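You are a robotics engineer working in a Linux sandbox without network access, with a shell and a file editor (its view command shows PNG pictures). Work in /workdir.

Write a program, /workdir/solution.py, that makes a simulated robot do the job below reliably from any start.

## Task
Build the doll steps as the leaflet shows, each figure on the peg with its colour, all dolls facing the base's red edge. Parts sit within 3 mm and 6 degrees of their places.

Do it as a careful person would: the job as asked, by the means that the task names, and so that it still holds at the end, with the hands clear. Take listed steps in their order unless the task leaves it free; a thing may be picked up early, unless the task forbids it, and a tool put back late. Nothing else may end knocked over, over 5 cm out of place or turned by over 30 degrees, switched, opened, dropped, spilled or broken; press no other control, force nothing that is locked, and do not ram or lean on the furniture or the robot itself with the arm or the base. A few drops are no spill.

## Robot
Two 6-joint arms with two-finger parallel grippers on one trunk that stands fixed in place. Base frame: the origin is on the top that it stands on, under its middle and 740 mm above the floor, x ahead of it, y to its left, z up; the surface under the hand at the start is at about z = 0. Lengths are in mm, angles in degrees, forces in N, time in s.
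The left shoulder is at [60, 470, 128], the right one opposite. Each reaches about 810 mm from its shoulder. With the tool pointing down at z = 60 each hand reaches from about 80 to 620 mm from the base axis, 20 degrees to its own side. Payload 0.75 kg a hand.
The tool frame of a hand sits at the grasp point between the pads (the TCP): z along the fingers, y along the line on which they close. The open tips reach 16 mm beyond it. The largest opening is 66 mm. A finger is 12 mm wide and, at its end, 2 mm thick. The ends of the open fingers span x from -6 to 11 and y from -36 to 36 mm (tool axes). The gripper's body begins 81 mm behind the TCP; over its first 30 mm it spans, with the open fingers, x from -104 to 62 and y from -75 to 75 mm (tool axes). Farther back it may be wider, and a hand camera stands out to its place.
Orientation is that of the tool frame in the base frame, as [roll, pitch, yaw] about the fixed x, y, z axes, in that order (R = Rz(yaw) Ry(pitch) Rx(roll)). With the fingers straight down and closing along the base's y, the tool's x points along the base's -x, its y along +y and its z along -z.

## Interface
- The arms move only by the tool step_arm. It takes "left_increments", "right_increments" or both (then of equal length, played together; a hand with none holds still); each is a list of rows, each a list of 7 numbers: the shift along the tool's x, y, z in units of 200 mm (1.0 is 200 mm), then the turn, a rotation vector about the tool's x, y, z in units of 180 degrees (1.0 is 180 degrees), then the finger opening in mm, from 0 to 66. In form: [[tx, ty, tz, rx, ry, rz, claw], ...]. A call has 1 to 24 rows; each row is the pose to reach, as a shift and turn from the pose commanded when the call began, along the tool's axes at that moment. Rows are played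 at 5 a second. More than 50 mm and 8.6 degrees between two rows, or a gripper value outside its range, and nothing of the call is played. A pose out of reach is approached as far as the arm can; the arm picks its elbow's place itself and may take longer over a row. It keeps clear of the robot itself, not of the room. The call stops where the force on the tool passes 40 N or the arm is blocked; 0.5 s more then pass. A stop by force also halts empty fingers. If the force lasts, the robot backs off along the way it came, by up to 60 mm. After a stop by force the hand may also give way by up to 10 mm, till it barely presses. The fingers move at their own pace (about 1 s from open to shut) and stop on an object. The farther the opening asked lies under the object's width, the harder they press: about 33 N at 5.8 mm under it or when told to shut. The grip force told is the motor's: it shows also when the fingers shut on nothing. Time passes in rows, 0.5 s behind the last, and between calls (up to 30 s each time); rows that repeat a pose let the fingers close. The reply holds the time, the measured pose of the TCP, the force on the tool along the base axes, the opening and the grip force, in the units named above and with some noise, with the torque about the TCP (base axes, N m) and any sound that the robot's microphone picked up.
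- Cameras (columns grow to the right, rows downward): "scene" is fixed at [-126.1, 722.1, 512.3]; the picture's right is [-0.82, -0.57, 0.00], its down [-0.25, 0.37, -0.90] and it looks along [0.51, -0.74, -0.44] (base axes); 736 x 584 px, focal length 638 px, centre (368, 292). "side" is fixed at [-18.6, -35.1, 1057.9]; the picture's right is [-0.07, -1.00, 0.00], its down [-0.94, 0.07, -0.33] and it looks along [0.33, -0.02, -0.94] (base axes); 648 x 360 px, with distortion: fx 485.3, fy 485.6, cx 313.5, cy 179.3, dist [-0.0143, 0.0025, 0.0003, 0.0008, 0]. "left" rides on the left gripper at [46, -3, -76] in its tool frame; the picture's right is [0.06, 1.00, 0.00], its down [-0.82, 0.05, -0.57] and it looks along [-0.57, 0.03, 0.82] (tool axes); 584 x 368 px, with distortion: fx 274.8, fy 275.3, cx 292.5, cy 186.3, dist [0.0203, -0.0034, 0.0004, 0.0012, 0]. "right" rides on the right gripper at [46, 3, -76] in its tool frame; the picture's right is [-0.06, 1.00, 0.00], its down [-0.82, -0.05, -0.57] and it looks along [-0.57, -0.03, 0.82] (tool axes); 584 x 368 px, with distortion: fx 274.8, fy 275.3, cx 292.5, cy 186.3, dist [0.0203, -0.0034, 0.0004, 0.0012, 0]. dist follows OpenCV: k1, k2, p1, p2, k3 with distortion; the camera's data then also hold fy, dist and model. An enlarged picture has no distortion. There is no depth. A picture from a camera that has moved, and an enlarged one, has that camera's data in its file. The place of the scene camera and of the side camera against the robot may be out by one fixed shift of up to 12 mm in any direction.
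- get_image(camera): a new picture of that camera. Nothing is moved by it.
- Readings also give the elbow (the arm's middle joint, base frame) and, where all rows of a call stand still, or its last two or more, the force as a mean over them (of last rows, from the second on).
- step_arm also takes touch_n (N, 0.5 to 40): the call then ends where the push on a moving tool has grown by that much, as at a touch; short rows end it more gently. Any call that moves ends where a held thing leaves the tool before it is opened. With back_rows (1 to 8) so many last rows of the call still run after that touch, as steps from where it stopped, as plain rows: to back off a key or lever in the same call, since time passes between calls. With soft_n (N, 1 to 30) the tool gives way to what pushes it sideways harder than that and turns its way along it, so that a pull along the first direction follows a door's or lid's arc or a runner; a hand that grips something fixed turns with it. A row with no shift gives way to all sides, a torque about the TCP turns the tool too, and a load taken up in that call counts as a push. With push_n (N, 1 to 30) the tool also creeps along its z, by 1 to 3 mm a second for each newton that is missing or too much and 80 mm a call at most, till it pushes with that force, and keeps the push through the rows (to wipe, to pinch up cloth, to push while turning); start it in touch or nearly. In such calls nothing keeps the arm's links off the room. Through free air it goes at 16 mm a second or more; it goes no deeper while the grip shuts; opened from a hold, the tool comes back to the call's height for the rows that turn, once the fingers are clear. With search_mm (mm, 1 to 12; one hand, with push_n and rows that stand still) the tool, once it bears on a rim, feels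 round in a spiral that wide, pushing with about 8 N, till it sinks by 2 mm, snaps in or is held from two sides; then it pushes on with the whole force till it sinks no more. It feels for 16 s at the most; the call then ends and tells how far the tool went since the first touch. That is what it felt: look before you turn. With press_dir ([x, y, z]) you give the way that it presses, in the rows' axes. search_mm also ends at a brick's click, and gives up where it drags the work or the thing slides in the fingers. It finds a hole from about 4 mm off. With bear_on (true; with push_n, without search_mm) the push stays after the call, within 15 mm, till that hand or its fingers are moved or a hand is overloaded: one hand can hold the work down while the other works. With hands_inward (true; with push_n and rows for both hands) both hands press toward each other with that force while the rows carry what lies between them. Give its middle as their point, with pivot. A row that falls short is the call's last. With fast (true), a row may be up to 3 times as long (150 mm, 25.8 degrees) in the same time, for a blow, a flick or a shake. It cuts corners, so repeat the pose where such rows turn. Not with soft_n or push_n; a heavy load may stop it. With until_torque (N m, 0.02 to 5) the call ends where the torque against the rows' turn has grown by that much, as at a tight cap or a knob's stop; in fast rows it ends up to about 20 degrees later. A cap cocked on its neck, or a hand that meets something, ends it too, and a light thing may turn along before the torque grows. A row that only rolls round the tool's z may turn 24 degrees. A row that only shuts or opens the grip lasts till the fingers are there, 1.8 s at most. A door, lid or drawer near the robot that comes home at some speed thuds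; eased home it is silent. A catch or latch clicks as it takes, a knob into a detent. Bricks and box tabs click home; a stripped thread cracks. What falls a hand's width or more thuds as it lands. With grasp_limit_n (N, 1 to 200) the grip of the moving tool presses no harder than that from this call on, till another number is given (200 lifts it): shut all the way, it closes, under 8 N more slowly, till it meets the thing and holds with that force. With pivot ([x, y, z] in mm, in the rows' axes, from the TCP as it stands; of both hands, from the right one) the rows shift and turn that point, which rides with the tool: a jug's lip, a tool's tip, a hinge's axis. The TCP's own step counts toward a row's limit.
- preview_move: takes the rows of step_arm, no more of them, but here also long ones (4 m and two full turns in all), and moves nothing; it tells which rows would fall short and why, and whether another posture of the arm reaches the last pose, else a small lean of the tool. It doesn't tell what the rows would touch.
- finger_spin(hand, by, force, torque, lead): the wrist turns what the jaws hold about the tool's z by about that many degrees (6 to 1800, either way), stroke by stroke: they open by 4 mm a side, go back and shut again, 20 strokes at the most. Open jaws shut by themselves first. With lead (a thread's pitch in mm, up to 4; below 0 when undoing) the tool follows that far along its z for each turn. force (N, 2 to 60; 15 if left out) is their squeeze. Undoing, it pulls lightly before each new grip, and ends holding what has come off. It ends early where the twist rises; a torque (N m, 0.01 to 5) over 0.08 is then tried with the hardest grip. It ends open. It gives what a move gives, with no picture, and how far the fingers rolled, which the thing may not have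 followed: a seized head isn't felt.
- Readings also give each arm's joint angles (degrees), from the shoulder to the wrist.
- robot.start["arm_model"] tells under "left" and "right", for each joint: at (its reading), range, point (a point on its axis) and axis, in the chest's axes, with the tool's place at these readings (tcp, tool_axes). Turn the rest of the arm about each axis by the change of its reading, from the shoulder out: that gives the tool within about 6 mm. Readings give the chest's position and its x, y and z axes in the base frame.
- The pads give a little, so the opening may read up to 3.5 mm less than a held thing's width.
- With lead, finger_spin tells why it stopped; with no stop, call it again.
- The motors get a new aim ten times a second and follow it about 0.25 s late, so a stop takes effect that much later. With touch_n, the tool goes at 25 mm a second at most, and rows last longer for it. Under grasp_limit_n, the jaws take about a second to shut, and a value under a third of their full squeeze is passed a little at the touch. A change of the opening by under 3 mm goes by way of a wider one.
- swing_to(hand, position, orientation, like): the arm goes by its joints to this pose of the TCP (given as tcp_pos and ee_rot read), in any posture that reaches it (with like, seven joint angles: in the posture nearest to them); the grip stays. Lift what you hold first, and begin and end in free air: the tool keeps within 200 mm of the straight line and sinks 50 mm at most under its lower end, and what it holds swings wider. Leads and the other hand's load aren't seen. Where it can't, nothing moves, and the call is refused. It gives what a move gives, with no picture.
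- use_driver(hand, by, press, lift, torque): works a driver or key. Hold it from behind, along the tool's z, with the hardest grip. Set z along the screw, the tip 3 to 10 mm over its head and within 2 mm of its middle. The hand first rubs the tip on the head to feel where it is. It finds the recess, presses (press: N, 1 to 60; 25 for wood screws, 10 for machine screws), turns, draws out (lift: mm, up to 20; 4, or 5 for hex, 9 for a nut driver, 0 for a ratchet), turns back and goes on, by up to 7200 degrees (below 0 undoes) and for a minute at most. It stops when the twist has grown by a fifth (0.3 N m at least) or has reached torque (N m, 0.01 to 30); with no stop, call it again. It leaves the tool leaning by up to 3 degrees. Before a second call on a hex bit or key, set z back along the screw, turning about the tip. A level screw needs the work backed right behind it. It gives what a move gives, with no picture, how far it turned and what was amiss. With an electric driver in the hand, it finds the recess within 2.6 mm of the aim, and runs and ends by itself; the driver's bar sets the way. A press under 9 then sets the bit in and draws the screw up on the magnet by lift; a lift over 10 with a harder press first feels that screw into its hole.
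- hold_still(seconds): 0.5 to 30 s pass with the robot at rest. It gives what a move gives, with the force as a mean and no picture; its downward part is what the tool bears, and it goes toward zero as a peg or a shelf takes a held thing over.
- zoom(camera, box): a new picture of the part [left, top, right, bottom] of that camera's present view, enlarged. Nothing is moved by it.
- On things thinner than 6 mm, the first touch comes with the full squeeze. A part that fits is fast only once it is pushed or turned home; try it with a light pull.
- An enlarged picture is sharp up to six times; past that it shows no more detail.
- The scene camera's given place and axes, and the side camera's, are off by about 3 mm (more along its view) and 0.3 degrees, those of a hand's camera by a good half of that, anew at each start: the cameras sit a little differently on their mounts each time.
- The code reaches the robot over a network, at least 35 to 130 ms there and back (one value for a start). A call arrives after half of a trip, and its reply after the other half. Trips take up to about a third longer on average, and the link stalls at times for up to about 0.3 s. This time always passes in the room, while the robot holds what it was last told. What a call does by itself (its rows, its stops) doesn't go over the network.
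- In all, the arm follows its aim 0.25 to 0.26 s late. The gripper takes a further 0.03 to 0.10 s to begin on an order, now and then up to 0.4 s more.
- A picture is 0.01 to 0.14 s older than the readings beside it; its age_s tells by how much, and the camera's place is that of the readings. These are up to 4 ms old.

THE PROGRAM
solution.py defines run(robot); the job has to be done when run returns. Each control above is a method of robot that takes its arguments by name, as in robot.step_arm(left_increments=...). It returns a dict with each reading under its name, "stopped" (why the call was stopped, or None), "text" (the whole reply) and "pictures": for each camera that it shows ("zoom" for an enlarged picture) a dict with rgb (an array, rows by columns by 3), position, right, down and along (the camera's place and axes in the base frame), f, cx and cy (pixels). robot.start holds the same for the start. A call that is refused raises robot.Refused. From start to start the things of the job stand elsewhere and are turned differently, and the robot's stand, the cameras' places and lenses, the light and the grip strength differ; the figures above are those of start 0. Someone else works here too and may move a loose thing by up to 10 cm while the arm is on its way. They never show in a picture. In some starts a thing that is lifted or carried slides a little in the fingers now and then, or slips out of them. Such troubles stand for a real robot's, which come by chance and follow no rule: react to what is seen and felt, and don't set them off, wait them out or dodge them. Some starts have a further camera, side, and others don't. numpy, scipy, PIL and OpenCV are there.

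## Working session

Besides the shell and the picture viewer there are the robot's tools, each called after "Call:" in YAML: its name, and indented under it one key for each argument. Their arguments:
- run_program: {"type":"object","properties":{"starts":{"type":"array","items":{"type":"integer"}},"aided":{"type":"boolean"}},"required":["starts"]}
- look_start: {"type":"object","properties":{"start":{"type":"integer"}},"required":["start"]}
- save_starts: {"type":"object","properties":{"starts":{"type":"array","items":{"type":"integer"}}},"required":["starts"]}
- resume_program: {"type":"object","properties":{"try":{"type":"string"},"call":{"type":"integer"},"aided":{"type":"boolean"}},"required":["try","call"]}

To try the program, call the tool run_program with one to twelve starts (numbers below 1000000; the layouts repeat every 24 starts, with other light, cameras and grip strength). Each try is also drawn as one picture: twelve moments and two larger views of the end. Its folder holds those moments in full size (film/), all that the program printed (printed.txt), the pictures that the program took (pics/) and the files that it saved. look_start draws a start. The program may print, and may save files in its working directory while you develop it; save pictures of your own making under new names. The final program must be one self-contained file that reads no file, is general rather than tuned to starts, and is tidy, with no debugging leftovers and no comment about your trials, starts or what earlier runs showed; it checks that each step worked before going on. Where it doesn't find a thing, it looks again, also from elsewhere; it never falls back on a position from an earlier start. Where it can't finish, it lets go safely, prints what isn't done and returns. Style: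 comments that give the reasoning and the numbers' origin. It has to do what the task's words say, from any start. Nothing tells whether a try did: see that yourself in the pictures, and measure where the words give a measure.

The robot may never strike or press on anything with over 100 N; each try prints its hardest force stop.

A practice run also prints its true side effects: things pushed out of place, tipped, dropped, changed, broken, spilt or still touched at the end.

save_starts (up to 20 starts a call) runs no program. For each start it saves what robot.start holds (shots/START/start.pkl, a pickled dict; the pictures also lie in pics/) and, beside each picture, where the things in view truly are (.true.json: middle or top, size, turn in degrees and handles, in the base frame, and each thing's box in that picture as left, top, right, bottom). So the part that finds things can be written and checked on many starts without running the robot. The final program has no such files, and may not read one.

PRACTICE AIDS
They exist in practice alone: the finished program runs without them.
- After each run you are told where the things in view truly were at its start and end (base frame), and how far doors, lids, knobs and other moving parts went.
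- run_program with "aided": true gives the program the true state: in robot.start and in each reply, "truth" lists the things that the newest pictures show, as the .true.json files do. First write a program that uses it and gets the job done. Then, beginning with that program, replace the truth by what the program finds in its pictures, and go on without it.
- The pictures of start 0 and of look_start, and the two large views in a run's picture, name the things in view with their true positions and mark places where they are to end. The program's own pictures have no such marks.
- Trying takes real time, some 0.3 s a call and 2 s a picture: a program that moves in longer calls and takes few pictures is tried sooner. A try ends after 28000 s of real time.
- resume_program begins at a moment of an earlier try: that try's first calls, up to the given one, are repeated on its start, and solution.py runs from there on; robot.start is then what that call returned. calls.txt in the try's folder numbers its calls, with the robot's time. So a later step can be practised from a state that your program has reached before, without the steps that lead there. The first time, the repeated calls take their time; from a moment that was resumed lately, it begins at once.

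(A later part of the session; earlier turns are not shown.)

```bash
cd /workdir; ls; ls src tools; wc -l src/*; cat src/a_math.py src/b_shape.py src/c_arm.py
```

```text
pics
runs
shots
solution.py
src
src_old
start0
tools
view
src:
__pycache__
_doc.txt
a_math.py
b_shape.py
c_arm.py
d_sight.py
e_parts.py
f_eyes.py
f_find.py
g_bench.py
i_hands.py
j_search.py
k_plan.py
l_job.py

tools:
__pycache__
ba.py
bp.py
build.py
cal.py
cal2.py
cf.py
col2.py
col3.py
colours.py
cover.py
d1.py
d2.py
dev.py
dry.py
dry2.py
ex.py
ex1.py
ex2.py
fa0.py
fa1.py
fa2.py
fa3.py
fakerobot.py
fb.py
fb0.py
fb1.py
fb2.py
fb3.py
fb4.py
fb5.py
feas.py
kin.py
lag.py
lag2.py
lag3.py
lb0.py
lb1.py
lb2.py
leaf.py
leaf2.py
lie.py
mont.py
mt0.py
mt1.py
ortho.py
p2.sh
p24.sh
pmodel.py
replay.py
show.py
sub.py
sv.py
sv2.py
sv3.py
t1.py
t2.py
t3.py
t4.py
tf.py
tr.py
truths.py
truths2.py
ts.py
ts2.py
ts3.py
ts4.py
ts5.py
ts6.py
util.py
xp.py
      0 src/__pycache__
      1 src/_doc.txt
     98 src/a_math.py
    197 src/b_shape.py
    178 src/c_arm.py
    222 src/d_sight.py
    112 src/e_parts.py
    105 src/f_eyes.py
    203 src/f_find.py
    256 src/g_bench.py
    189 src/i_hands.py
    191 src/j_search.py
    160 src/k_plan.py
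    240 src/l_job.py
   2152 total
from collections import namedtuple
from contextlib import suppress
from copy import copy
from functools import cache, cached_property
from itertools import product

import cv2
import numpy as np
from scipy.linalg import block_diag
from scipy.ndimage import gaussian_filter, gaussian_filter1d, minimum_filter
from scipy.spatial.distance import cdist
from scipy.spatial.transform import Rotation

cv2.setNumThreads(1)
import sys; TRACE = lambda *a: sys.modules["dev"].trace(*a) if "dev" in sys.modules else None

# --------------------------------------------------------------------------------------
# Poses: 4 x 4 matrices, lengths in mm, angles in radians (DEG converts).
# --------------------------------------------------------------------------------------
DEG = np.pi / 180


def rot_x(a):
    c, s = np.cos(a), np.sin(a)
    return np.array([[1.0, 0, 0], [0, c, -s], [0, s, c]])


def rot_y(a):
    c, s = np.cos(a), np.sin(a)
    return np.array([[c, 0, s], [0, 1.0, 0], [-s, 0, c]])


def rot_z(a):
    c, s = np.cos(a), np.sin(a)
    return np.array([[c, -s, 0], [s, c, 0], [0, 0, 1.0]])


def pose(R=None, p=(0, 0, 0)):
    T = np.eye(4)
    if R is not None:
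        T[:3, :3] = R
    T[:3, 3] = p
    return T


def shift(x=0.0, y=0.0, z=0.0):
    return pose(None, (x, y, z))


def flat(x, y, z, yaw):
    """The pose of something that stands level."""
    return pose(rot_z(yaw), (x, y, z))


def inv(T):
    return pose(T[:3, :3].T, -T[:3, :3].T @ T[:3, 3])


def apply(T, points):
    return np.asarray(points, float) @ T[:3, :3].T + T[:3, 3]


def small(x):
    """Six numbers (shift, rotation vector) as a pose."""
    return pose(cv2.Rodrigues(np.array(x[3:6], float))[0], x[:3])


def six(T):
    """The inverse of small()."""
    return np.r_[T[:3, 3], Rotation.from_matrix(T[:3, :3]).as_rotvec()]


def between(A, B, share):
    """The pose at that share of the straight way from A to B."""
    return A @ small(six(inv(A) @ B) * share)


def gap(A, B):
    """How far two poses lie apart, as (mm, degrees)."""
    x = six(inv(A) @ B)
    return np.linalg.norm(x[:3]), np.linalg.norm(x[3:]) / DEG


def yaw_of(T):
    return np.arctan2(T[1, 0] - T[0, 1], T[0, 0] + T[1, 1])


def wrap(a):
    return (a + np.pi) % (2 * np.pi) - np.pi


def unit(v):
    return v / (np.linalg.norm(v, axis=-1, keepdims=True) + 1e-12)


def spread(mm, degrees):
    """Six standard deviations, for shifts along and turns about x, y and z."""
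    return np.r_[np.broadcast_to(mm, 3), np.broadcast_to(degrees, 3) * DEG].astype(float)
from a_math import *

# --------------------------------------------------------------------------------------
# Shapes: unions of boxes and upright cone sections. One model serves to predict the edges
# that a camera sees, to tell what hides what, and to keep the hands clear.
# --------------------------------------------------------------------------------------
(NOTHING, WOOD, PALE, FELT, RED, GREEN, YELLOW, ORANGE, WHITE, PINK, BLUE, PURPLE, BLACK, GREY,
 SKIN, BROWN, PEG, HEAD, HOLE) = range(19)


class Shape:
    def __init__(self):
        self.boxes, self.cones = [], []

    def box(self, paint, xs, ys, zs, frame=np.eye(4)):
        ends = np.array([xs, ys, zs], float)
        self.boxes.append((paint, frame @ shift(*ends.mean(1)), abs(ends[:, 1] - ends[:, 0]) / 2))
        return self

    def lathe(self, x, y, profile):
        """A turned solid. Each (z, radius, paint) begins a section that ends at the next."""
        for (z0, r0, paint), (z1, r1, _) in zip(profile, profile[1:]):
            if z1 > z0:
                self.cones.append((paint, x, y, z0, z1, r0, r1))
        return self

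    def disc(self, paint, x, y, z0, z1, radius):
        return self.lathe(x, y, [(z0, radius, paint), (z1, radius, paint)])

    def done(self, vague=(0, 0)):
        """Tabulates the solids, and points 1 mm apart along all their edges.

        Between the vague heights, the real edges are not like the model's.
        """
        self.vague = vague
        self.paint = np.array([b[0] for b in self.boxes] + [c[0] for c in self.cones], int)
        self.R = np.array([b[1][:3, :3] for b in self.boxes]).reshape(-1, 3, 3)
        self.middle = np.array([b[1][:3, 3] for b in self.boxes]).reshape(-1, 3)
        self.half = np.array([b[2] for b in self.boxes]).reshape(-1, 3)
        self.cone = np.array([c[1:] for c in self.cones], float).reshape(-1, 6).T
        points, along = [], []
        for _, T, half in self.boxes:
            for axis in range(3):
                n = int(2 * half[axis] + 0.63)
                for a, b in ((1, 1), (1, -1), (-1, 1), (-1, -1)):
                    p = np.tile(np.roll([0, a, b], axis) * half, (n, 1))
                    p[:, axis] = ((np.arange(n) + 0.5) / n * 2 - 1) * half[axis]
                    points.append(apply(T, p))
                    along.append(np.tile(T[:3, axis], (n, 1)))
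        rims = {(x, y, z, r) for _, x, y, z0, z1, r0, r1 in self.cones for z, r in ((z0, r0), (z1, r1))}
        for x, y, z, r in sorted(rims):
            a = np.linspace(0, 2 * np.pi, int(6.3 * r + 0.63), endpoint=False)
            points.append(np.c_[x + r * np.cos(a), y + r * np.sin(a), np.full(len(a), z)])
            along.append(np.c_[-np.sin(a), np.cos(a), 0 * a])
        self.points, self.along = np.vstack(points), np.vstack(along)
        self.lo, self.hi = self.points.min(0), self.points.max(0)
        self.centre, self.radius = (self.lo + self.hi) / 2, np.linalg.norm(self.hi - self.lo) / 2
        return self

    @cached_property
    def skin(self):
        """Random points on the surface, with their paints and normals, as seen from all round."""
        rng, found = np.random.default_rng(0), []
        for eye in self.centre + 2000 * unit(rng.normal(size=(40, 3))):
            rays = unit(rng.uniform(self.lo, self.hi, (150, 3)) - eye)
            t, paint, normal = self.cast(eye, rays)
            found.append(np.c_[eye + t[:, None] * rays, paint, normal][np.isfinite(t)])
        found = rng.permutation(np.vstack(found))
        return found[:, :3], found[:, 3].astype(int), found[:, 4:]

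    @cached_property
    def balls(self):
        """The surface as small balls (x, y, z, radius), close enough that no doll fits between."""
        points = np.vstack([self.points, self.skin[0]])
        points = points[np.unique(np.floor(points / (11 if self.radius < 50 else 17)), axis=0, return_index=True)[1]]
        return np.c_[points, np.zeros(len(points))]

    def edges(self, eye):
        """Edge points and their directions, with the cones' outlines as seen from the eye."""
        x, y, z0, z1, r0, r1 = self.cone
        points, along = [self.points], [self.along]
        slope = (r1 - r0) / (z1 - z0)
        cosine = (r0 + slope * (eye[2] - z0)) / (np.hypot(eye[0] - x, eye[1] - y) + 1e-9)
        length = np.hypot(z1 - z0, r1 - r0)
        for i in np.flatnonzero((abs(cosine) < 1) & (length > 0.9)):
            n = int(length[i] + 0.63)
            t = (np.arange(n)[:, None] + 0.5) / n
            for sign in (1, -1):
                a = np.arctan2(eye[1] - y[i], eye[0] - x[i]) + sign * np.arccos(cosine[i])
                p = np.array([x[i] + r0[i] * np.cos(a), y[i] + r0[i] * np.sin(a), z0[i]])
                q = np.array([x[i] + r1[i] * np.cos(a), y[i] + r1[i] * np.sin(a), z1[i]])
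                points.append(p + t * (q - p))
                along.append(np.tile((q - p) / length[i], (n, 1)))
        return np.vstack(points), np.vstack(along)

    def cast(self, eye, rays):
        """Where rays from the eye first hit: distance (inf if not), paint, surface normal."""
        hits, rows = [], np.arange(len(rays))
        with np.errstate(divide="ignore", invalid="ignore"):
            if self.boxes:
                o = np.einsum("mji,mj->im", self.R, eye - self.middle)
                d = [rays @ self.R[:, :, k].T + 1e-12 for k in range(3)]
                enter = [(-np.sign(d[k]) * self.half[:, k] - o[k]) / d[k] for k in range(3)]
                leave = [enter[k] + 2 * self.half[:, k] / abs(d[k]) for k in range(3)]
                t = np.maximum(np.maximum(enter[0], enter[1]), enter[2])
                hits.append(np.where((t > 0) & (t <= np.minimum(np.minimum(leave[0], leave[1]), leave[2])),
                                     t, np.inf))
            if self.cones:
                x, y, z0, z1, r0, r1 = self.cone
                slope = (r1 - r0) / (z1 - z0)
                ox, oy, radius = eye[0] - x, eye[1] - y, r0 + slope * (eye[2] - z0)
                dx, dy, dz = rays[:, :1], rays[:, 1:2], rays[:, 2:] + 1e-12
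                a = dx * dx + dy * dy - (slope * dz) ** 2
                b = ox * dx + oy * dy - radius * slope * dz
                wall = (-b - np.sqrt(b * b - a * (ox * ox + oy * oy - radius * radius))) / a
                z = eye[2] + wall * dz
                wall = np.where((z >= z0) & (z <= z1) & (wall > 0), wall, np.inf)
                lid = (np.where(dz < 0, z1, z0) - eye[2]) / dz
                inside = (ox + lid * dx) ** 2 + (oy + lid * dy) ** 2 <= np.where(dz < 0, r1, r0) ** 2
                lid = np.where(inside & (lid > 0), lid, np.inf)
                hits.append(np.minimum(wall, lid))
        hits = np.hstack(hits)
        first = hits.argmin(1)
        t = hits[rows, first]
        normal = np.zeros((len(rays), 3))
        i = np.flatnonzero(np.isfinite(t) & (first < len(self.boxes)))
        if len(i):
            normal[i] = self.R[first[i], :, np.argmax([e[i, first[i]] for e in enter], 0)]
        i = np.flatnonzero(np.isfinite(t) & (first >= len(self.boxes)))
        if len(i):
            c = first[i] - len(self.boxes)
            out = unit(eye[:2] + t[i, None] * rays[i, :2] - np.c_[x[c], y[c]])
            normal[i] = np.where((lid[i, c] < wall[i, c])[:, None], [0, 0, 1.0], unit(np.c_[out, -slope[c]]))
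        normal *= -np.sign(np.sum(normal * rays, 1, keepdims=True))
        return t, np.where(np.isfinite(t), self.paint[first], NOTHING), normal

    def distance(self, points):
        """The distance of each point from the shape, below zero inside it."""
        parts = []
        if self.boxes:
            offset = np.einsum("mji,mj->im", self.R, self.middle)
            d = [abs(points @ self.R[:, :, k].T - offset[k]) - self.half[:, k] for k in range(3)]
            parts.append(np.sqrt(sum(np.maximum(e, 0) ** 2 for e in d))
                         + np.minimum(np.maximum(np.maximum(d[0], d[1]), d[2]), 0))
        if self.cones:
            x, y, z0, z1, r0, r1 = self.cone
            z = points[:, 2:]
            radius = r0 + (r1 - r0) * np.clip((z - z0) / (z1 - z0), 0, 1)
            dr = np.hypot(points[:, :1] - x, points[:, 1:2] - y) - radius
            dz = np.maximum(z0 - z, z - z1)
            parts.append(np.hypot(np.maximum(dr, 0), np.maximum(dz, 0)) + np.minimum(np.maximum(dr, dz), 0))
        return np.hstack(parts).min(1)


class Body:
    """A shape that rides on its parent; local is its pose in the parent's frame."""

    def __init__(self, name, shape, local, parent=None):
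        self.name, self.shape, self.local, self.parent = name, shape, local, parent

    @property
    def T(self):
        return self.local if self.parent is None else self.parent.T @ self.local

    def put(self, T, parent):
        self.local, self.parent = inv(parent.T) @ T, parent

    def rides_on(self, other):
        return self is other or (self.parent is not None and self.parent.rides_on(other))

    def doubt(self, frame, mm, degrees):
        """The square root of a pose covariance, from spreads along and about the frame's axes."""
        T = inv(self.T) @ frame
        R = T[:3, :3]
        return np.block([[R, np.cross(T[:3, 3], R.T).T], [np.zeros((3, 3)), R]]) * spread(mm, degrees)

    def level_doubt(self, mm, degrees, sink=0.0, lean=0.0):
        """doubt() for a thing that may have slid and turned on what it rests on."""
        return self.doubt(shift(*apply(self.T, self.shape.centre)), (mm, mm, sink), (lean, lean, degrees))


def cast(bodies, eye, rays):
    """Shape.cast over many bodies, with unit rays in the base frame."""
    t, paint, normal = np.full(len(rays), np.inf), np.zeros(len(rays), int), np.zeros((len(rays), 3))
    for body in bodies:
        T = body.T
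        R = T[:3, :3]
        o, d = R.T @ (eye - T[:3, 3]), rays @ R + 1e-12
        a, b = (body.shape.lo - 0.5 - o) / d, (body.shape.hi + 0.5 - o) / d
        enter, leave = np.minimum(a, b).max(1), np.maximum(a, b).min(1)
        i = np.flatnonzero((enter < leave) & (leave > 0) & (enter < t))
        if len(i):
            ti, pi, ni = body.shape.cast(o, d[i])
            nearer = ti < t[i]
            i = i[nearer]
            t[i], paint[i], normal[i] = ti[nearer], pi[nearer], ni[nearer] @ R.T
    return t, paint, normal
from b_shape import *

# --------------------------------------------------------------------------------------
# The arms. Link lengths and joint ranges are those of robot.start["arm_model"]; the
# ranges are drawn in by a few degrees, so that the soft joints never lean on a stop.
# --------------------------------------------------------------------------------------
UPPER, BEND, FORE, HAND = np.hypot(300, 59.55), np.arctan2(59.55, 300), 300.0, 199.7
LOWEST = np.array([-170, -100, 22, -170, 12, -170]) * DEG
HIGHEST = np.array([170, 67, 165, 170, 123, 170]) * DEG
OPEN = 66.0
# What may be wrong between the readings and the camera: six joint zeros, the camera's
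# seat, the joints' give under their load (per N m), and the seat of the whole arm.
ARM_SPREAD = np.r_[np.full(6, 3 * DEG), spread(1.5, 0.2), np.array([0, 0.3, 0.5, 1, 1, 1]) * DEG,
                   spread(1.5, 0.2)]
# How far a joint comes to rest from its aim, by sag and friction: after it has turned
# toward lower angles, when it is left alone, and after it has turned toward higher ones.
LAG = np.array([[0.13, 1.15, 0.8, 0.22, 0.28, 0.22], [0, 0.75, 0.42, 0, 0.12, 0],
                [-0.12, 0.25, 0.05, -0.2, -0.1, -0.22]]) * DEG
SAG = LAG[1]
# The hand as balls (x, y, z, radius) in the tool frame; a finger's y counts from its pad.
FINGER = np.array([(x, r, z, r) for z, r, xs in (
    (14.5, 1.5, (-2, 3, 8)), (8, 2.7, (-3.5, 3, 9.5)), (-1, 4.5, (-4.5, 3, 10.5)), (-13, 6.7, (-6, 12)),
    (-27, 9.5, (-8.5, 14.5)), (-45, 12.5, (-12, 18)), (-65, 12.5, (-9, 15))) for x in xs])
PALM = np.array([(x, y, -91, 17) for x in (-9, 19) for y in (-61, -37, -12, 12, 37, 61)]
                + [(50, 0, -86, 17)] + [(x, 0, -124, 29) for x in (-40, -65, -91)]
                + [(0, 0, z, 42) for z in (-135, -170, -205)], float)


class Trouble(Exception):
    """A step did not go as planned; the caller looks again and tries anew."""


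def read_pose(reply, name):
    turn = Rotation.from_euler("xyz", reply[name + "_ee_rot"], degrees=True)
    return pose(turn.as_matrix(), reply[name + "_tcp_pos"])


def hand_balls(width):
    finger = FINGER + [0, width / 2, 0, 0]
    return np.vstack([finger, finger * [1, -1, 1, 1], PALM])


class Arm:
    """One arm. q holds the joints as read and aim the joints as last commanded.

    hand is the tool frame as a Body: where the readings put it once the arm's errors are
    allowed for, corrected by rest, what the latest picture showed beyond that.
    """

    def __init__(self, robot, name):
        self.robot, self.name = robot, name
        self.shoulder = np.array([60, 470.0 if name == "left" else -470.0, 128])
        self.errors, self.rest = np.zeros(len(ARM_SPREAD)), np.eye(4)
        self.way, self.urge = np.zeros(6, int), np.zeros(6)
        self.hand, self.grip = Body(name, None, np.eye(4)), OPEN
        self.held, self.held_width = None, 0.0
        self.take(robot.start)
        self.aim = self.q

    def take(self, reply):
        self.reading = read_pose(reply, self.name)
        self.q = self.joints(self.reading)
        self.width = reply[self.name + "_grip_width"]
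        self.force = np.array(reply[self.name + "_contact_force"])
        self.hand.local = self.tool(self.q)
        return reply

    def links(self, q):
        """The frames of the upper arm at the shoulder, the forearm at the elbow, and the tool."""
        waist = rot_z(q[0])
        upper = pose(waist @ rot_y(q[1] + BEND), self.shoulder)
        fore = pose(waist @ rot_y(q[1] + q[2]), self.shoulder + UPPER * upper[:3, 2])
        R = fore[:3, :3] @ rot_z(q[3]) @ rot_y(q[4]) @ rot_z(q[5])
        return upper, fore, pose(R, fore[:3, 3] + FORE * fore[:3, 2] + HAND * R[:, 2])

    def joints(self, T):
        """The joints that read as this pose, elbow up; out of reach, the arm is stretched."""
        w = T[:3, 3] - HAND * T[:3, 2] - self.shoulder
        bend = np.arccos(np.clip((w @ w - UPPER ** 2 - FORE ** 2) / (2 * UPPER * FORE), -1, 1))
        lean = np.arctan2(np.hypot(w[0], w[1]), w[2]) - np.arctan2(FORE * np.sin(bend), UPPER + FORE * np.cos(bend))
        waist = np.arctan2(w[1], w[0])
        M = (rot_z(waist) @ rot_y(lean + bend)).T @ T[:3, :3]
        return np.array([waist, lean - BEND, bend + BEND, np.arctan2(M[1, 2], M[0, 2]),
                         np.arccos(np.clip(M[2, 2], -1, 1)), np.arctan2(M[2, 1], -M[2, 0])])

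    def load(self, q):
        """The weight's torque on each joint in N m, for links of 0.8, 0.7 and 0.9 kg."""
        upper, fore, tool = self.links(q)
        elbow, wrist = fore[:3, 3], tool[:3, 3] - HAND * tool[:3, 2]
        hand = 0.9 * (tool[:3, :3] @ [-8, 0, 75.0])
        at_elbow = hand + 1.25 * (wrist - elbow)
        at_shoulder = at_elbow + 2.0 * (elbow - self.shoulder)
        pitch = fore[:3, :3] @ rot_z(q[3])[:, 1]
        pairs = ((upper[:, 1], at_shoulder), (fore[:, 1], at_elbow), (fore[:, 2], hand), (pitch, hand),
                 (tool[:, 2], hand))
        return 9.81e-3 * np.array([0] + [axis[1] * m[0] - axis[0] * m[1] for axis, m in pairs])

    def seat(self, errors):
        return shift(*self.shoulder) @ small(errors[18:24]) @ shift(*-self.shoulder)

    def true(self, q, errors):
        """Where the fingers are at these readings, if the arm has these errors."""
        return self.seat(errors) @ self.links(q + errors[:6] + errors[12:18] * self.load(q))[2]

    def tool(self, q):
        return self.true(q, self.errors) @ self.rest

    def solve(self, T, spare=0.0):
        """The readings that put the fingers at T; None unless each joint has spare degrees left."""
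        e = self.errors
        real = self.joints(inv(self.seat(e)) @ T @ inv(self.rest))
        q = real - e[:6]
        if np.any(q < LOWEST - 0.1) or np.any(q > HIGHEST + 0.1) or real[2] < BEND + 5 * DEG:
            return None
        for _ in range(2):
            q = real - e[:6] - e[12:18] * self.load(q)
        return q if np.all((q > LOWEST + spare * DEG) & (q < HIGHEST - spare * DEG)) else None

    def balls(self, q, width):
        """Balls (x, y, z, radius) round the hand, the forearm and the upper arm."""
        upper, fore, _ = self.links(q + self.errors[:6])
        hand = hand_balls(width)
        along = np.array([[0, 0, z] for z in (50, 100, 150, 200, 250, 300)])
        links = np.vstack([apply(fore, along - [0, 0, 50]), apply(upper, along[2:])])
        return np.vstack([np.c_[apply(self.tool(q), hand[:, :3]), hand[:, 3]], np.c_[links, np.full(10, 37)]])

    def play(self, aims, grip=None):
        """Sends joint aims as rows of poses, each relative to the command before the call."""
        self.grip = self.grip if grip is None else float(np.clip(grip, 0, OPEN))
        steps = []
        for a, b in zip([self.aim, *aims], aims):
            # A row may move 50 mm and turn 8.6 degrees.
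            mm, degrees = gap(self.links(a)[2], self.links(b)[2])
            steps += list(np.linspace(a, b, int(max(mm / 46, degrees / 8)) + 2)[1:])
        for first in range(0, len(steps), 24):
            origin, part = inv(self.links(self.aim)[2]), steps[first:first + 24]
            rows = [[*(six(origin @ self.links(q)[2]) / np.repeat([200, np.pi], 3)).tolist(), self.grip]
                    for q in part]
            try:
                reply = self.take(self.robot.step_arm(**{self.name + "_increments": rows}))
            except self.robot.Refused as refusal:
                raise Trouble(f"a move of the {self.name} arm was refused: {refusal}") from None
            self.aim = part[-1]
            TRACE("play", self, part)
            if reply["stopped"]:
                self.sync()
                raise Trouble(f"the {self.name} arm stopped: {reply['stopped']}")

    def sync(self):
        """After a stop the robot's command is unknown; a swing to where the arm is sets it anew."""
        self.aim = self.q - SAG
        T = self.links(self.aim)[2]
        try:
            self.take(self.robot.swing_to(
                hand=self.name, position=T[:3, 3].tolist(),
                orientation=Rotation.from_matrix(T[:3, :3]).as_euler("xyz", degrees=True).tolist()))
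        except self.robot.Refused as refusal:
            print(f"The {self.name} arm goes on from its readings: {refusal}")

    def follow(self, path, grip=None):
        """Takes the joints through these readings, aiming past each by its lag."""
        aims, self.way, self.urge = [], np.zeros(6, int), np.zeros(6)
        for last, q in zip([self.q, *path], path):
            self.way = np.where(abs(q - last) > 0.01 * DEG, np.sign(q - last), self.way).astype(int)
            aims.append(q - LAG[self.way + 1, range(6)])
        self.play(aims, grip)

    def nudge(self, goal, slack):
        """One small correction toward these readings.

        A joint within its slack is aimed at the middle of its friction, so that it sticks.
        One that has not followed the last aim is urged harder.
        """
        off = goal - self.q
        way = (np.sign(off) * (abs(off) > slack)).astype(int)
        self.urge = np.clip(self.urge + 0.6 * off, -DEG, DEG) * (way == self.way) * abs(way)
        self.way = way
        self.play([np.where(way, goal, self.q) - LAG[way + 1, range(6)] + self.urge])wc: src/__pycache__: Is a directory
```

```bash
cd /workdir; cat src/d_sight.py src/e_parts.py
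```

```text
from b_shape import *


class View:
    """One picture. mount is the camera's pose on the hand, a Body, that carries it."""

    def __init__(self, picture, hand, mount):
        self.rgb = np.asarray(picture["rgb"], np.float32)
        self.f, self.c = picture["f"], np.array([picture["cx"], picture["cy"]]) - 0.5
        self.size = np.array(self.rgb.shape[1::-1])
        self.hand, self.mount = hand, mount
        self.free = np.ones(self.rgb.shape[:2], bool)

    @property
    def camera(self):
        return self.hand.T @ self.mount

    def hide(self, points):
        """Leaves the outline of these points (camera frame) out of every search."""
        outline = np.clip(self.project(points), -5000, 5000)
        mask = self.free.astype(np.uint8)
        cv2.fillConvexPoly(mask, cv2.convexHull(np.rint(outline).astype(np.int32)), 0)
        self.free = mask > 0

    def project(self, X):
        """Points in the camera's frame to pixels."""
        return self.f * X[..., :2] / np.maximum(X[..., 2:], 1e-6) + self.c

    def rays(self, pixels):
        xy = (pixels - self.c) / self.f
        return unit(np.concatenate([xy, np.ones_like(xy[..., :1])], -1))

    def usable(self, pixels):
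        at = np.rint(np.clip(pixels, 0, self.size - 1)).astype(int)
        return np.all((pixels > 1) & (pixels < self.size - 2), -1) & self.free[at[..., 1], at[..., 0]]

    def sample(self, pixels):
        return cv2.remap(self.rgb, pixels.astype(np.float32), None, cv2.INTER_LINEAR,
                         borderMode=cv2.BORDER_REPLICATE)


def chroma(rgb):
    """Colour without brightness: red against green, and yellow against blue."""
    r, g, b = rgb[..., 0], rgb[..., 1], rgb[..., 2]
    return np.stack([r - g, (r + g - 2 * b) / 1.732], -1) / (np.maximum(np.maximum(r, g), b) + 20)[..., None]


COLOURS = np.zeros((19, 3)) + 128
COLOURS[WOOD:] = [(180, 122, 85), (200, 155, 90), (150, 150, 150), (180, 40, 33), (42, 108, 58), (245, 192, 28),
                  (210, 92, 20), (225, 218, 215), (236, 106, 166), (43, 72, 172), (100, 50, 148), (50, 43, 41),
                  (188, 202, 226), (230, 180, 140), (150, 95, 55), (200, 155, 90), (50, 43, 41), (50, 43, 41)]
import os;FL=float(os.environ["FL"]);SG=float(os.environ["SG"])
TINT = chroma(COLOURS)


def likeness(rgb, paint):
    """From 0 to 1, whether a colour can be that paint. Gloss pales a paint but keeps its hue."""
    seen, tint = chroma(rgb), TINT[paint]
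    strength = np.clip(np.sum(seen * tint, -1) / (np.sum(tint * tint, -1) + 1e-9), 0.6, 1.2)
    miss = np.sum((seen - strength[..., None] * tint) ** 2, -1)
    return np.where((paint == NOTHING) | (paint >= HEAD), 0.8, FL + (1-FL) * np.exp(-miss / (2 * SG ** 2)))


def visible_edges(view, body, scene, spacing):
    """The body's edge points that should show in the view, about spacing pixels apart.

    Gives the points (body frame), their pixels, the edge's normal in the picture, and the
    paints behind and ahead along that normal.
    """
    camera = view.camera
    to_camera = inv(camera) @ body.T
    points, along = body.shape.edges(inv(to_camera)[:3, 3])
    X = apply(to_camera, points)
    pixels = view.project(X)
    run = view.project(X + 0.1 * along @ to_camera[:3, :3].T) - pixels
    # The golden ratio thins the points evenly, however long an edge looks.
    keep = (np.arange(len(X)) * 0.618034 % 1 < np.linalg.norm(run, axis=1) * 10 / spacing)
    low, high = body.shape.vague
    keep &= (X[:, 2] > 15) & view.usable(pixels) & ((points[:, 2] <= low) | (points[:, 2] >= high))
    points, pixels, depth = points[keep], pixels[keep], np.linalg.norm(X[keep], axis=1)
    normal = unit(run[keep][:, ::-1] * [1, -1])
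    # Four rays across the edge: it has to be in front, part two different surfaces, and
    # have no other edge within two pixels that would blur into it.
    across = pixels + np.array([-1.4, -0.3, 0.3, 1.4])[:, None, None] * normal
    t, paint, face = cast(scene, camera[:3, 3], view.rays(across.reshape(-1, 2)) @ camera[:3, :3].T)
    t, paint, face = np.minimum(t, 1e4).reshape(4, -1), paint.reshape(4, -1), face.reshape(4, -1, 3)

    def alike(a, b, step):
        smooth = (np.sum(face[a] * face[b], 1) > 0.75) & (abs(t[a] - t[b]) < step * depth / view.f)
        return (paint[a] == paint[b]) & (smooth | (paint[a] == NOTHING))

    good = abs(np.minimum(t[1], t[2]) - depth) < 0.5 + 4 * depth / view.f
    good &= ~alike(1, 2, 8) & alike(0, 1, 20) & alike(2, 3, 20)
    return points[good], pixels[good], normal[good], paint[1, good], paint[2, good]


def edge_peaks(view, pixels, normal, behind, ahead, reach):
    """For each edge point, the weight of a real edge at each half pixel along its normal."""
    offsets = np.arange(-2 * reach - 12, 2 * reach + 13) / 2
    line = pixels[:, None] + offsets[:, None] * normal[:, None]
    sideways = (normal[:, ::-1] * [1, -1])[:, None]
    # The mean of five parallel lines quiets the grain of the felt and of the camera.
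    rgb = sum(view.sample(line + k * sideways) for k in (-2.4, -1.2, 0, 1.2, 2.4)) / 5
    change = np.linalg.norm(rgb[:, 12:-8] - rgb[:, 8:-12], axis=2)
    top = (change[:, 1:-1] > change[:, :-2]) & (change[:, 1:-1] >= change[:, 2:])
    i, j = np.nonzero(top & view.usable(line[:, 11:-11]))
    j = j + 1
    low, mid, high = change[i, j - 1], change[i, j], change[i, j + 1]
    where = j + 0.5 * (low - high) / (low - 2 * mid + high)

    def beside(steps):
        return rgb[i, np.clip(j + 10 + steps, 0, len(offsets) - 1)]

    contrast = mid / (np.linalg.norm(beside(-4) + beside(4), axis=1) / 2 + 40)
    weight = contrast ** 3 / (contrast ** 3 + 0.15 ** 3)
    # At its very outline a glossy thing mirrors the room, so its paint may show only farther in.
    for sign, paint in ((-1, behind[i]), (1, ahead[i])):
        weight *= np.maximum(likeness(beside(4 * sign), paint), 0.8 * likeness(beside(12 * sign), paint))
    # Where a line crosses many edges, finding one of them says little.
    weight /= np.maximum(np.bincount(i, weight, len(pixels)) / (1 + reach / 15), 1)[i]
    table = np.zeros((2,) + change.shape)
    table[0, i, j], table[1, i, j] = weight, weight * (where / 2 - reach - 1)
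    return table


def best_match(table, J, start, sigma, tries, rng):
    """The change of the unknowns (in units of their spread) that lays the edges on the peaks.

    J gives each edge point's shift in pixels per unit. From several random guesses, each
    point is drawn to the peaks near it, with "near" narrowing from round to round.
    """
    count, width = table.shape[1:]
    rows, reach = np.arange(count), (width - 1) / 4
    x = np.vstack([np.zeros(len(start)), rng.normal(size=(tries - 1, len(start))) - start])
    outer = (J[:, :, None] * J[:, None, :]).reshape(count, -1)
    for blur in sigma:
        mass, moment = gaussian_filter1d(table, 2 * blur, axis=2, mode="constant") * (5 * blur)
        # Neighbouring points share their errors (light, blur), so each counts for less.
        trust = 1 / (4 * blur * blur)
        for _ in range(3):
            moved = x @ J.T
            at = np.clip(np.rint(2 * (moved + reach)).astype(int), 0, width - 1)
            near = mass[rows, at] * (abs(moved) < reach + 1)
            weight = trust * near / (near + 0.15)
            target = moment[rows, at] / (mass[rows, at] + 1e-9)
            H = (weight @ outer).reshape(-1, len(start), len(start)) + np.eye(len(start))
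            x = np.linalg.solve(H, ((weight * target) @ J - start)[..., None])[..., 0]
        score = np.log1p(near / 0.15).sum(1) - np.sum((x + start) ** 2, 1)
        order = np.argsort(-score)[:max(6, len(x) // 2)]
        x, H, near = x[order], H[order], near[order]
    return x[0], H[0], near[0]


class Fit:
    """How well the pictures bore the model out: for each body, seen is the number of its edge
    points that should show and support the share of them found."""

    def __init__(self, tracked, owner, near, state, root, covariance):
        self.seen = {b: int(np.sum(owner == k)) for k, b in enumerate(tracked)}
        self.support = {b: np.sum(near[owner == k] > 0.15) / max(self.seen[b], 1) for k, b in enumerate(tracked)}
        self.found = np.sum(near > 0.15) / (len(near) + 10)
        self.score = np.log1p(near / 0.15).sum() - state @ state
        self.change = (root @ state).reshape(-1, 6)
        self.covariance = root @ covariance @ root.T

    def shows(self, body, share, points=20):
        return self.seen.get(body, 0) >= points and self.support[body] >= share


def fit(views, free, tracked, scene, wide=True):
    """Moves the free bodies, and all that rides on them, till the tracked ones' edges match.

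    free gives each body's doubt(); the hands that carry the cameras may be among them.
    The scene holds whatever can hide an edge.
    """
    rng = np.random.default_rng(0)
    start = [b.local for b in free]
    root = block_diag(*free.values())
    root = root[:, root.any(0)]
    state = np.zeros(root.shape[1])
    for stage in range(0 if wide else 1, 4):
        found, rows, owner = [], [], []
        for view in views:
            camera = view.camera
            for k, body in enumerate(tracked):
                if not in_sight(view, body):
                    continue
                points, pixels, normal, *paints = visible_edges(view, body, scene, 6 if stage else 9)
                if not len(points):
                    continue
                X = apply(inv(camera) @ body.T, points)
                pull = np.c_[normal, -np.sum(normal * X[:, :2], 1) / X[:, 2]] * view.f / X[:, 2:]
                J = np.zeros((len(X), len(root)))
                for n, node in enumerate(free):
                    sign = body.rides_on(node) - view.hand.rides_on(node)
                    if sign:
                        to_node = inv(node.T) @ camera
                        g = pull @ to_node[:3, :3].T
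                        J[:, 6 * n:6 * n + 6] = sign * np.c_[g, np.cross(apply(to_node, X), g)]
                found.append((view, pixels, normal, *paints))
                rows.append(J @ root)
                owner += [k] * len(X)
        near, H = np.zeros(0), np.eye(len(state))
        if not found:
            break
        J = np.vstack(rows)
        doubt = np.percentile(np.linalg.norm(J, axis=1), 85)
        reach = int(np.clip(2.5 * doubt, 5, 70)) if stage == 0 else (int(np.clip(doubt, 5, 9)), 4, 3)[stage - 1]
        table = np.concatenate([edge_peaks(*f, reach) for f in found], 1)
        blurs = [b for b in (12, 7, 4, 2.4, 1.4, 0.8) if b <= max(reach / 3, 0.8)]
        step, H, near = best_match(table, J, state, blurs, (48, 1, 1, 1)[stage], rng)
        state += step
        for body, local, change in zip(free, start, (root @ state).reshape(-1, 6)):
            body.local = local @ small(change)
    return Fit(tracked, np.array(owner, int), near, state, root, np.linalg.inv(H))


def in_sight(view, body):
    X = apply(inv(view.camera) @ body.T, body.shape.centre)
    margin = body.shape.radius * 1.6
    return np.all((X[:2] > -view.c / view.f * X[2] - margin)
                  & (X[:2] < (view.size - view.c) / view.f * X[2] + margin))
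from d_sight import *

# --------------------------------------------------------------------------------------
# The kit, as measured in enlarged pictures. Each part's frame has its origin in the middle
# of its underside, x to the right as one faces the steps, y to the back and z up.
# --------------------------------------------------------------------------------------
TRAY_TOP, BASE_TOP, GROOVE_FLOOR, SIDE_X = 18.0, 20.0, 12.0, 112.0
STEP_TOPS, STEP_YS, TREAD_TOP, PEG_Y, ARCH_Y = (35.0, 71.0, 107.0), (-54.0, 0.0, 54.0), 8.0, -6.0, 16.5
# A doll's head is a ball, with hair beyond HAIRLINE from the nose, and spots (azimuth, height, radius).
HEAD_Z, HEAD_RADIUS, HAIRLINE = 50.0, 9.6, 68.5 * DEG
SPOTS = ((-23.3, 50.9, 1.15), (23.3, 50.9, 1.15), (0, 53.9, 0.8), (0, 46.1, 1.1))
TREADS = {"green tread": (GREEN, {YELLOW: -84, BLUE: -28, PINK: 28, WHITE: 84}),
          "yellow tread": (YELLOW, {PURPLE: -66, GREEN: 0, ORANGE: 66}),
          "red tread": (RED, {RED: -66, GREY: 0, BLACK: 66})}

FIGURES = {"blue": BLUE, "purple": PURPLE, "pink": PINK, "orange": ORANGE, "yellow": YELLOW, "grey": GREY,
           "green": GREEN, "white": WHITE, "red": RED, "black": BLACK}
# Where the tray's racks hold the parts, in the tray's frame.
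RACKS = {"first side": (185, 92, 18), "second side": (240, 92, 18), "green tread": (-295, 66, 27),
         "yellow tread": (-295, -102, 27), "red tread": (-295, -18, 27), "arch": (-295, 145.3, 29)}


def tray_shape():
    s = Shape().box(WOOD, (-429, 429), (-142, 178.5), (0, TRAY_TOP - 0.5))
    s.box(FELT, (-423.7, 423.7), (-136.7, 173.2), (TRAY_TOP - 1, TRAY_TOP))
    for k in (-1, 1):
        for x in (185, 240):
            s.box(WOOD, (x + 5 * k, x + 13 * k), (42, 142), (TRAY_TOP, TRAY_TOP + 9))
        for y in (66, -18, -102):
            s.box(WOOD, (-295 + 66 * k, -295 + 74 * k), (y - 21, y + 19), (TRAY_TOP, TRAY_TOP + 9))
        s.box(WOOD, (-295 + 100 * k, -295 + 124 * k), (133.3, 157.3), (TRAY_TOP, TRAY_TOP + 11))
    return s.done()


def base_shape():
    s = Shape().box(RED, (-128, 128), (-93, -82.7), (0, BASE_TOP))
    s.box(WOOD, (-128, 128), (-82.7, -81.6), (0, BASE_TOP)).box(WOOD, (-128, 128), (81.6, 93), (0, BASE_TOP))
    s.box(WOOD, (-107, 107), (-81.6, 81.6), (0, BASE_TOP))
    for k in (-1, 1):
        s.box(WOOD, (107 * k, 117 * k), (-81.6, 81.6), (0, GROOVE_FLOOR))
        s.box(WOOD, (117 * k, 128 * k), (-81.6, 81.6), (0, BASE_TOP))
    return s.done()


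def side_shape():
    s = Shape()
    for y, top in zip(STEP_YS, STEP_TOPS):
        s.box(PALE, (-4.5, 4.5), (y - 27, y + 27), (0, top))
        s.lathe(0, y + PEG_Y, [(top, 3, PALE), (top + 9, 3, PALE), (top + 12, 1.7, PALE)])
    return s.done()


def tread_shape(paint, discs):
    top = TREAD_TOP
    s = Shape().box(paint, (-124, 124), (-26, 26), (0, top))
    for colour, x in discs.items():
        s.disc(WHITE, x, PEG_Y, top, top + 0.02, 19.5).disc(colour, x, PEG_Y, top + 0.02, top + 0.04, 18)
        s.lathe(x, PEG_Y, [(top, 4, PEG), (top + 5.5, 4, PEG), (top + 8, 2.8, PEG)])
    for x in (-SIDE_X, SIDE_X):
        for y in (PEG_Y, ARCH_Y) if paint == RED else (PEG_Y,):
            s.disc(HOLE, x, y, top, top + 0.02, 3.5)
    return s.done()


def doll_shape(paint):
    hem = {YELLOW: RED, WHITE: RED, ORANGE: GREEN, PINK: GREEN}.get(paint, YELLOW)
    body = [(0, 14.6, paint), (1.5, 15, hem), (5.5, 15, paint), (10, 14.9, paint), (15, 13.9, paint),
            (20, 12.7, paint), (28, 9, paint), (30, 8.7, paint), (35, 10.3, paint), (40, 9, paint)]
    head = [(HEAD_Z + 9.8 * np.sin(a), 9.8 * np.cos(a), HEAD) for a in np.array([-62, -40, -14, 14, 42, 66, 88]) * DEG]
    if paint in (RED, BLACK):
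        head[4:] = [(56.3, 7.4, YELLOW), (59, 7.9, YELLOW), (69, 0.9, YELLOW)]
    # The arms, which the model lacks, hide the outline from the waist to the shoulders.
    return Shape().lathe(0, 0, body + head).done(vague=(25, 41))


def pot_shape():
    # The collar of leaves is lobed, so its outline says nothing.
    return Shape().lathe(0, 0, [
        (0, 12, GREY), (6, 14.6, GREY), (12, 16.7, RED), (16.1, 17, GREY), (19, 16.4, GREY), (26, 12.4, GREY),
        (29.5, 8, GREY), (33.5, 11.7, GREY), (33.5, 9.5, GREEN), (40, 12, GREEN), (46, 13, GREEN),
        (46, 9.4, BROWN), (51, 7.9, BROWN), (60, 1.1, BROWN)]).done(vague=(27, 49))


def arch_shape():
    s = Shape()
    for x in (-SIDE_X, SIDE_X):
        s.box(ORANGE, (x - 10.5, x + 10.5), (-6.5, 6.5), (0, 10))
        s.box(ORANGE, (x - 9, x + 9), (-4, 4), (10, 29.5))
        s.lathe(x, 0, [(-7, 2, PALE), (-5, 3, PALE), (0, 3, PALE)])
    a = np.linspace(0, np.pi, 25)
    line = np.c_[SIDE_X * np.cos(a), 0 * a, 29.5 + 64 * np.sin(a)]
    for p, q in zip(line, line[1:]):
        half = np.linalg.norm(q - p) / 2 + 0.3
        s.box(ORANGE, (-9, 9), (-4, 4), (-half, half), pose(rot_y(np.arctan2(*(q - p)[::2])), (p + q) / 2))
    return s.done()


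def leaflet_shape():
    return Shape().box(WHITE, (-215, 215), (0, 1), (0, 305)).done()


def slab_shape(xs, ys, top):
    return Shape().box(WOOD, xs, ys, (0, top)).done()


def room_shape():
    """The table, the wall behind it, the camera pole and the arms' own feet, in the base frame."""
    s = Shape().box(WOOD, (-100, 900), (-660, 660), (-40, 0)).box(WHITE, (715, 900), (-900, 900), (0, 1000))
    s.disc(BLACK, 0, 0, 0, 1000, 55)
    for y in (-470, 470):
        s.disc(BLACK, 60, y, 0, 16, 105).disc(BLACK, 60, y, 16, 170, 58)
    return s.done()
```

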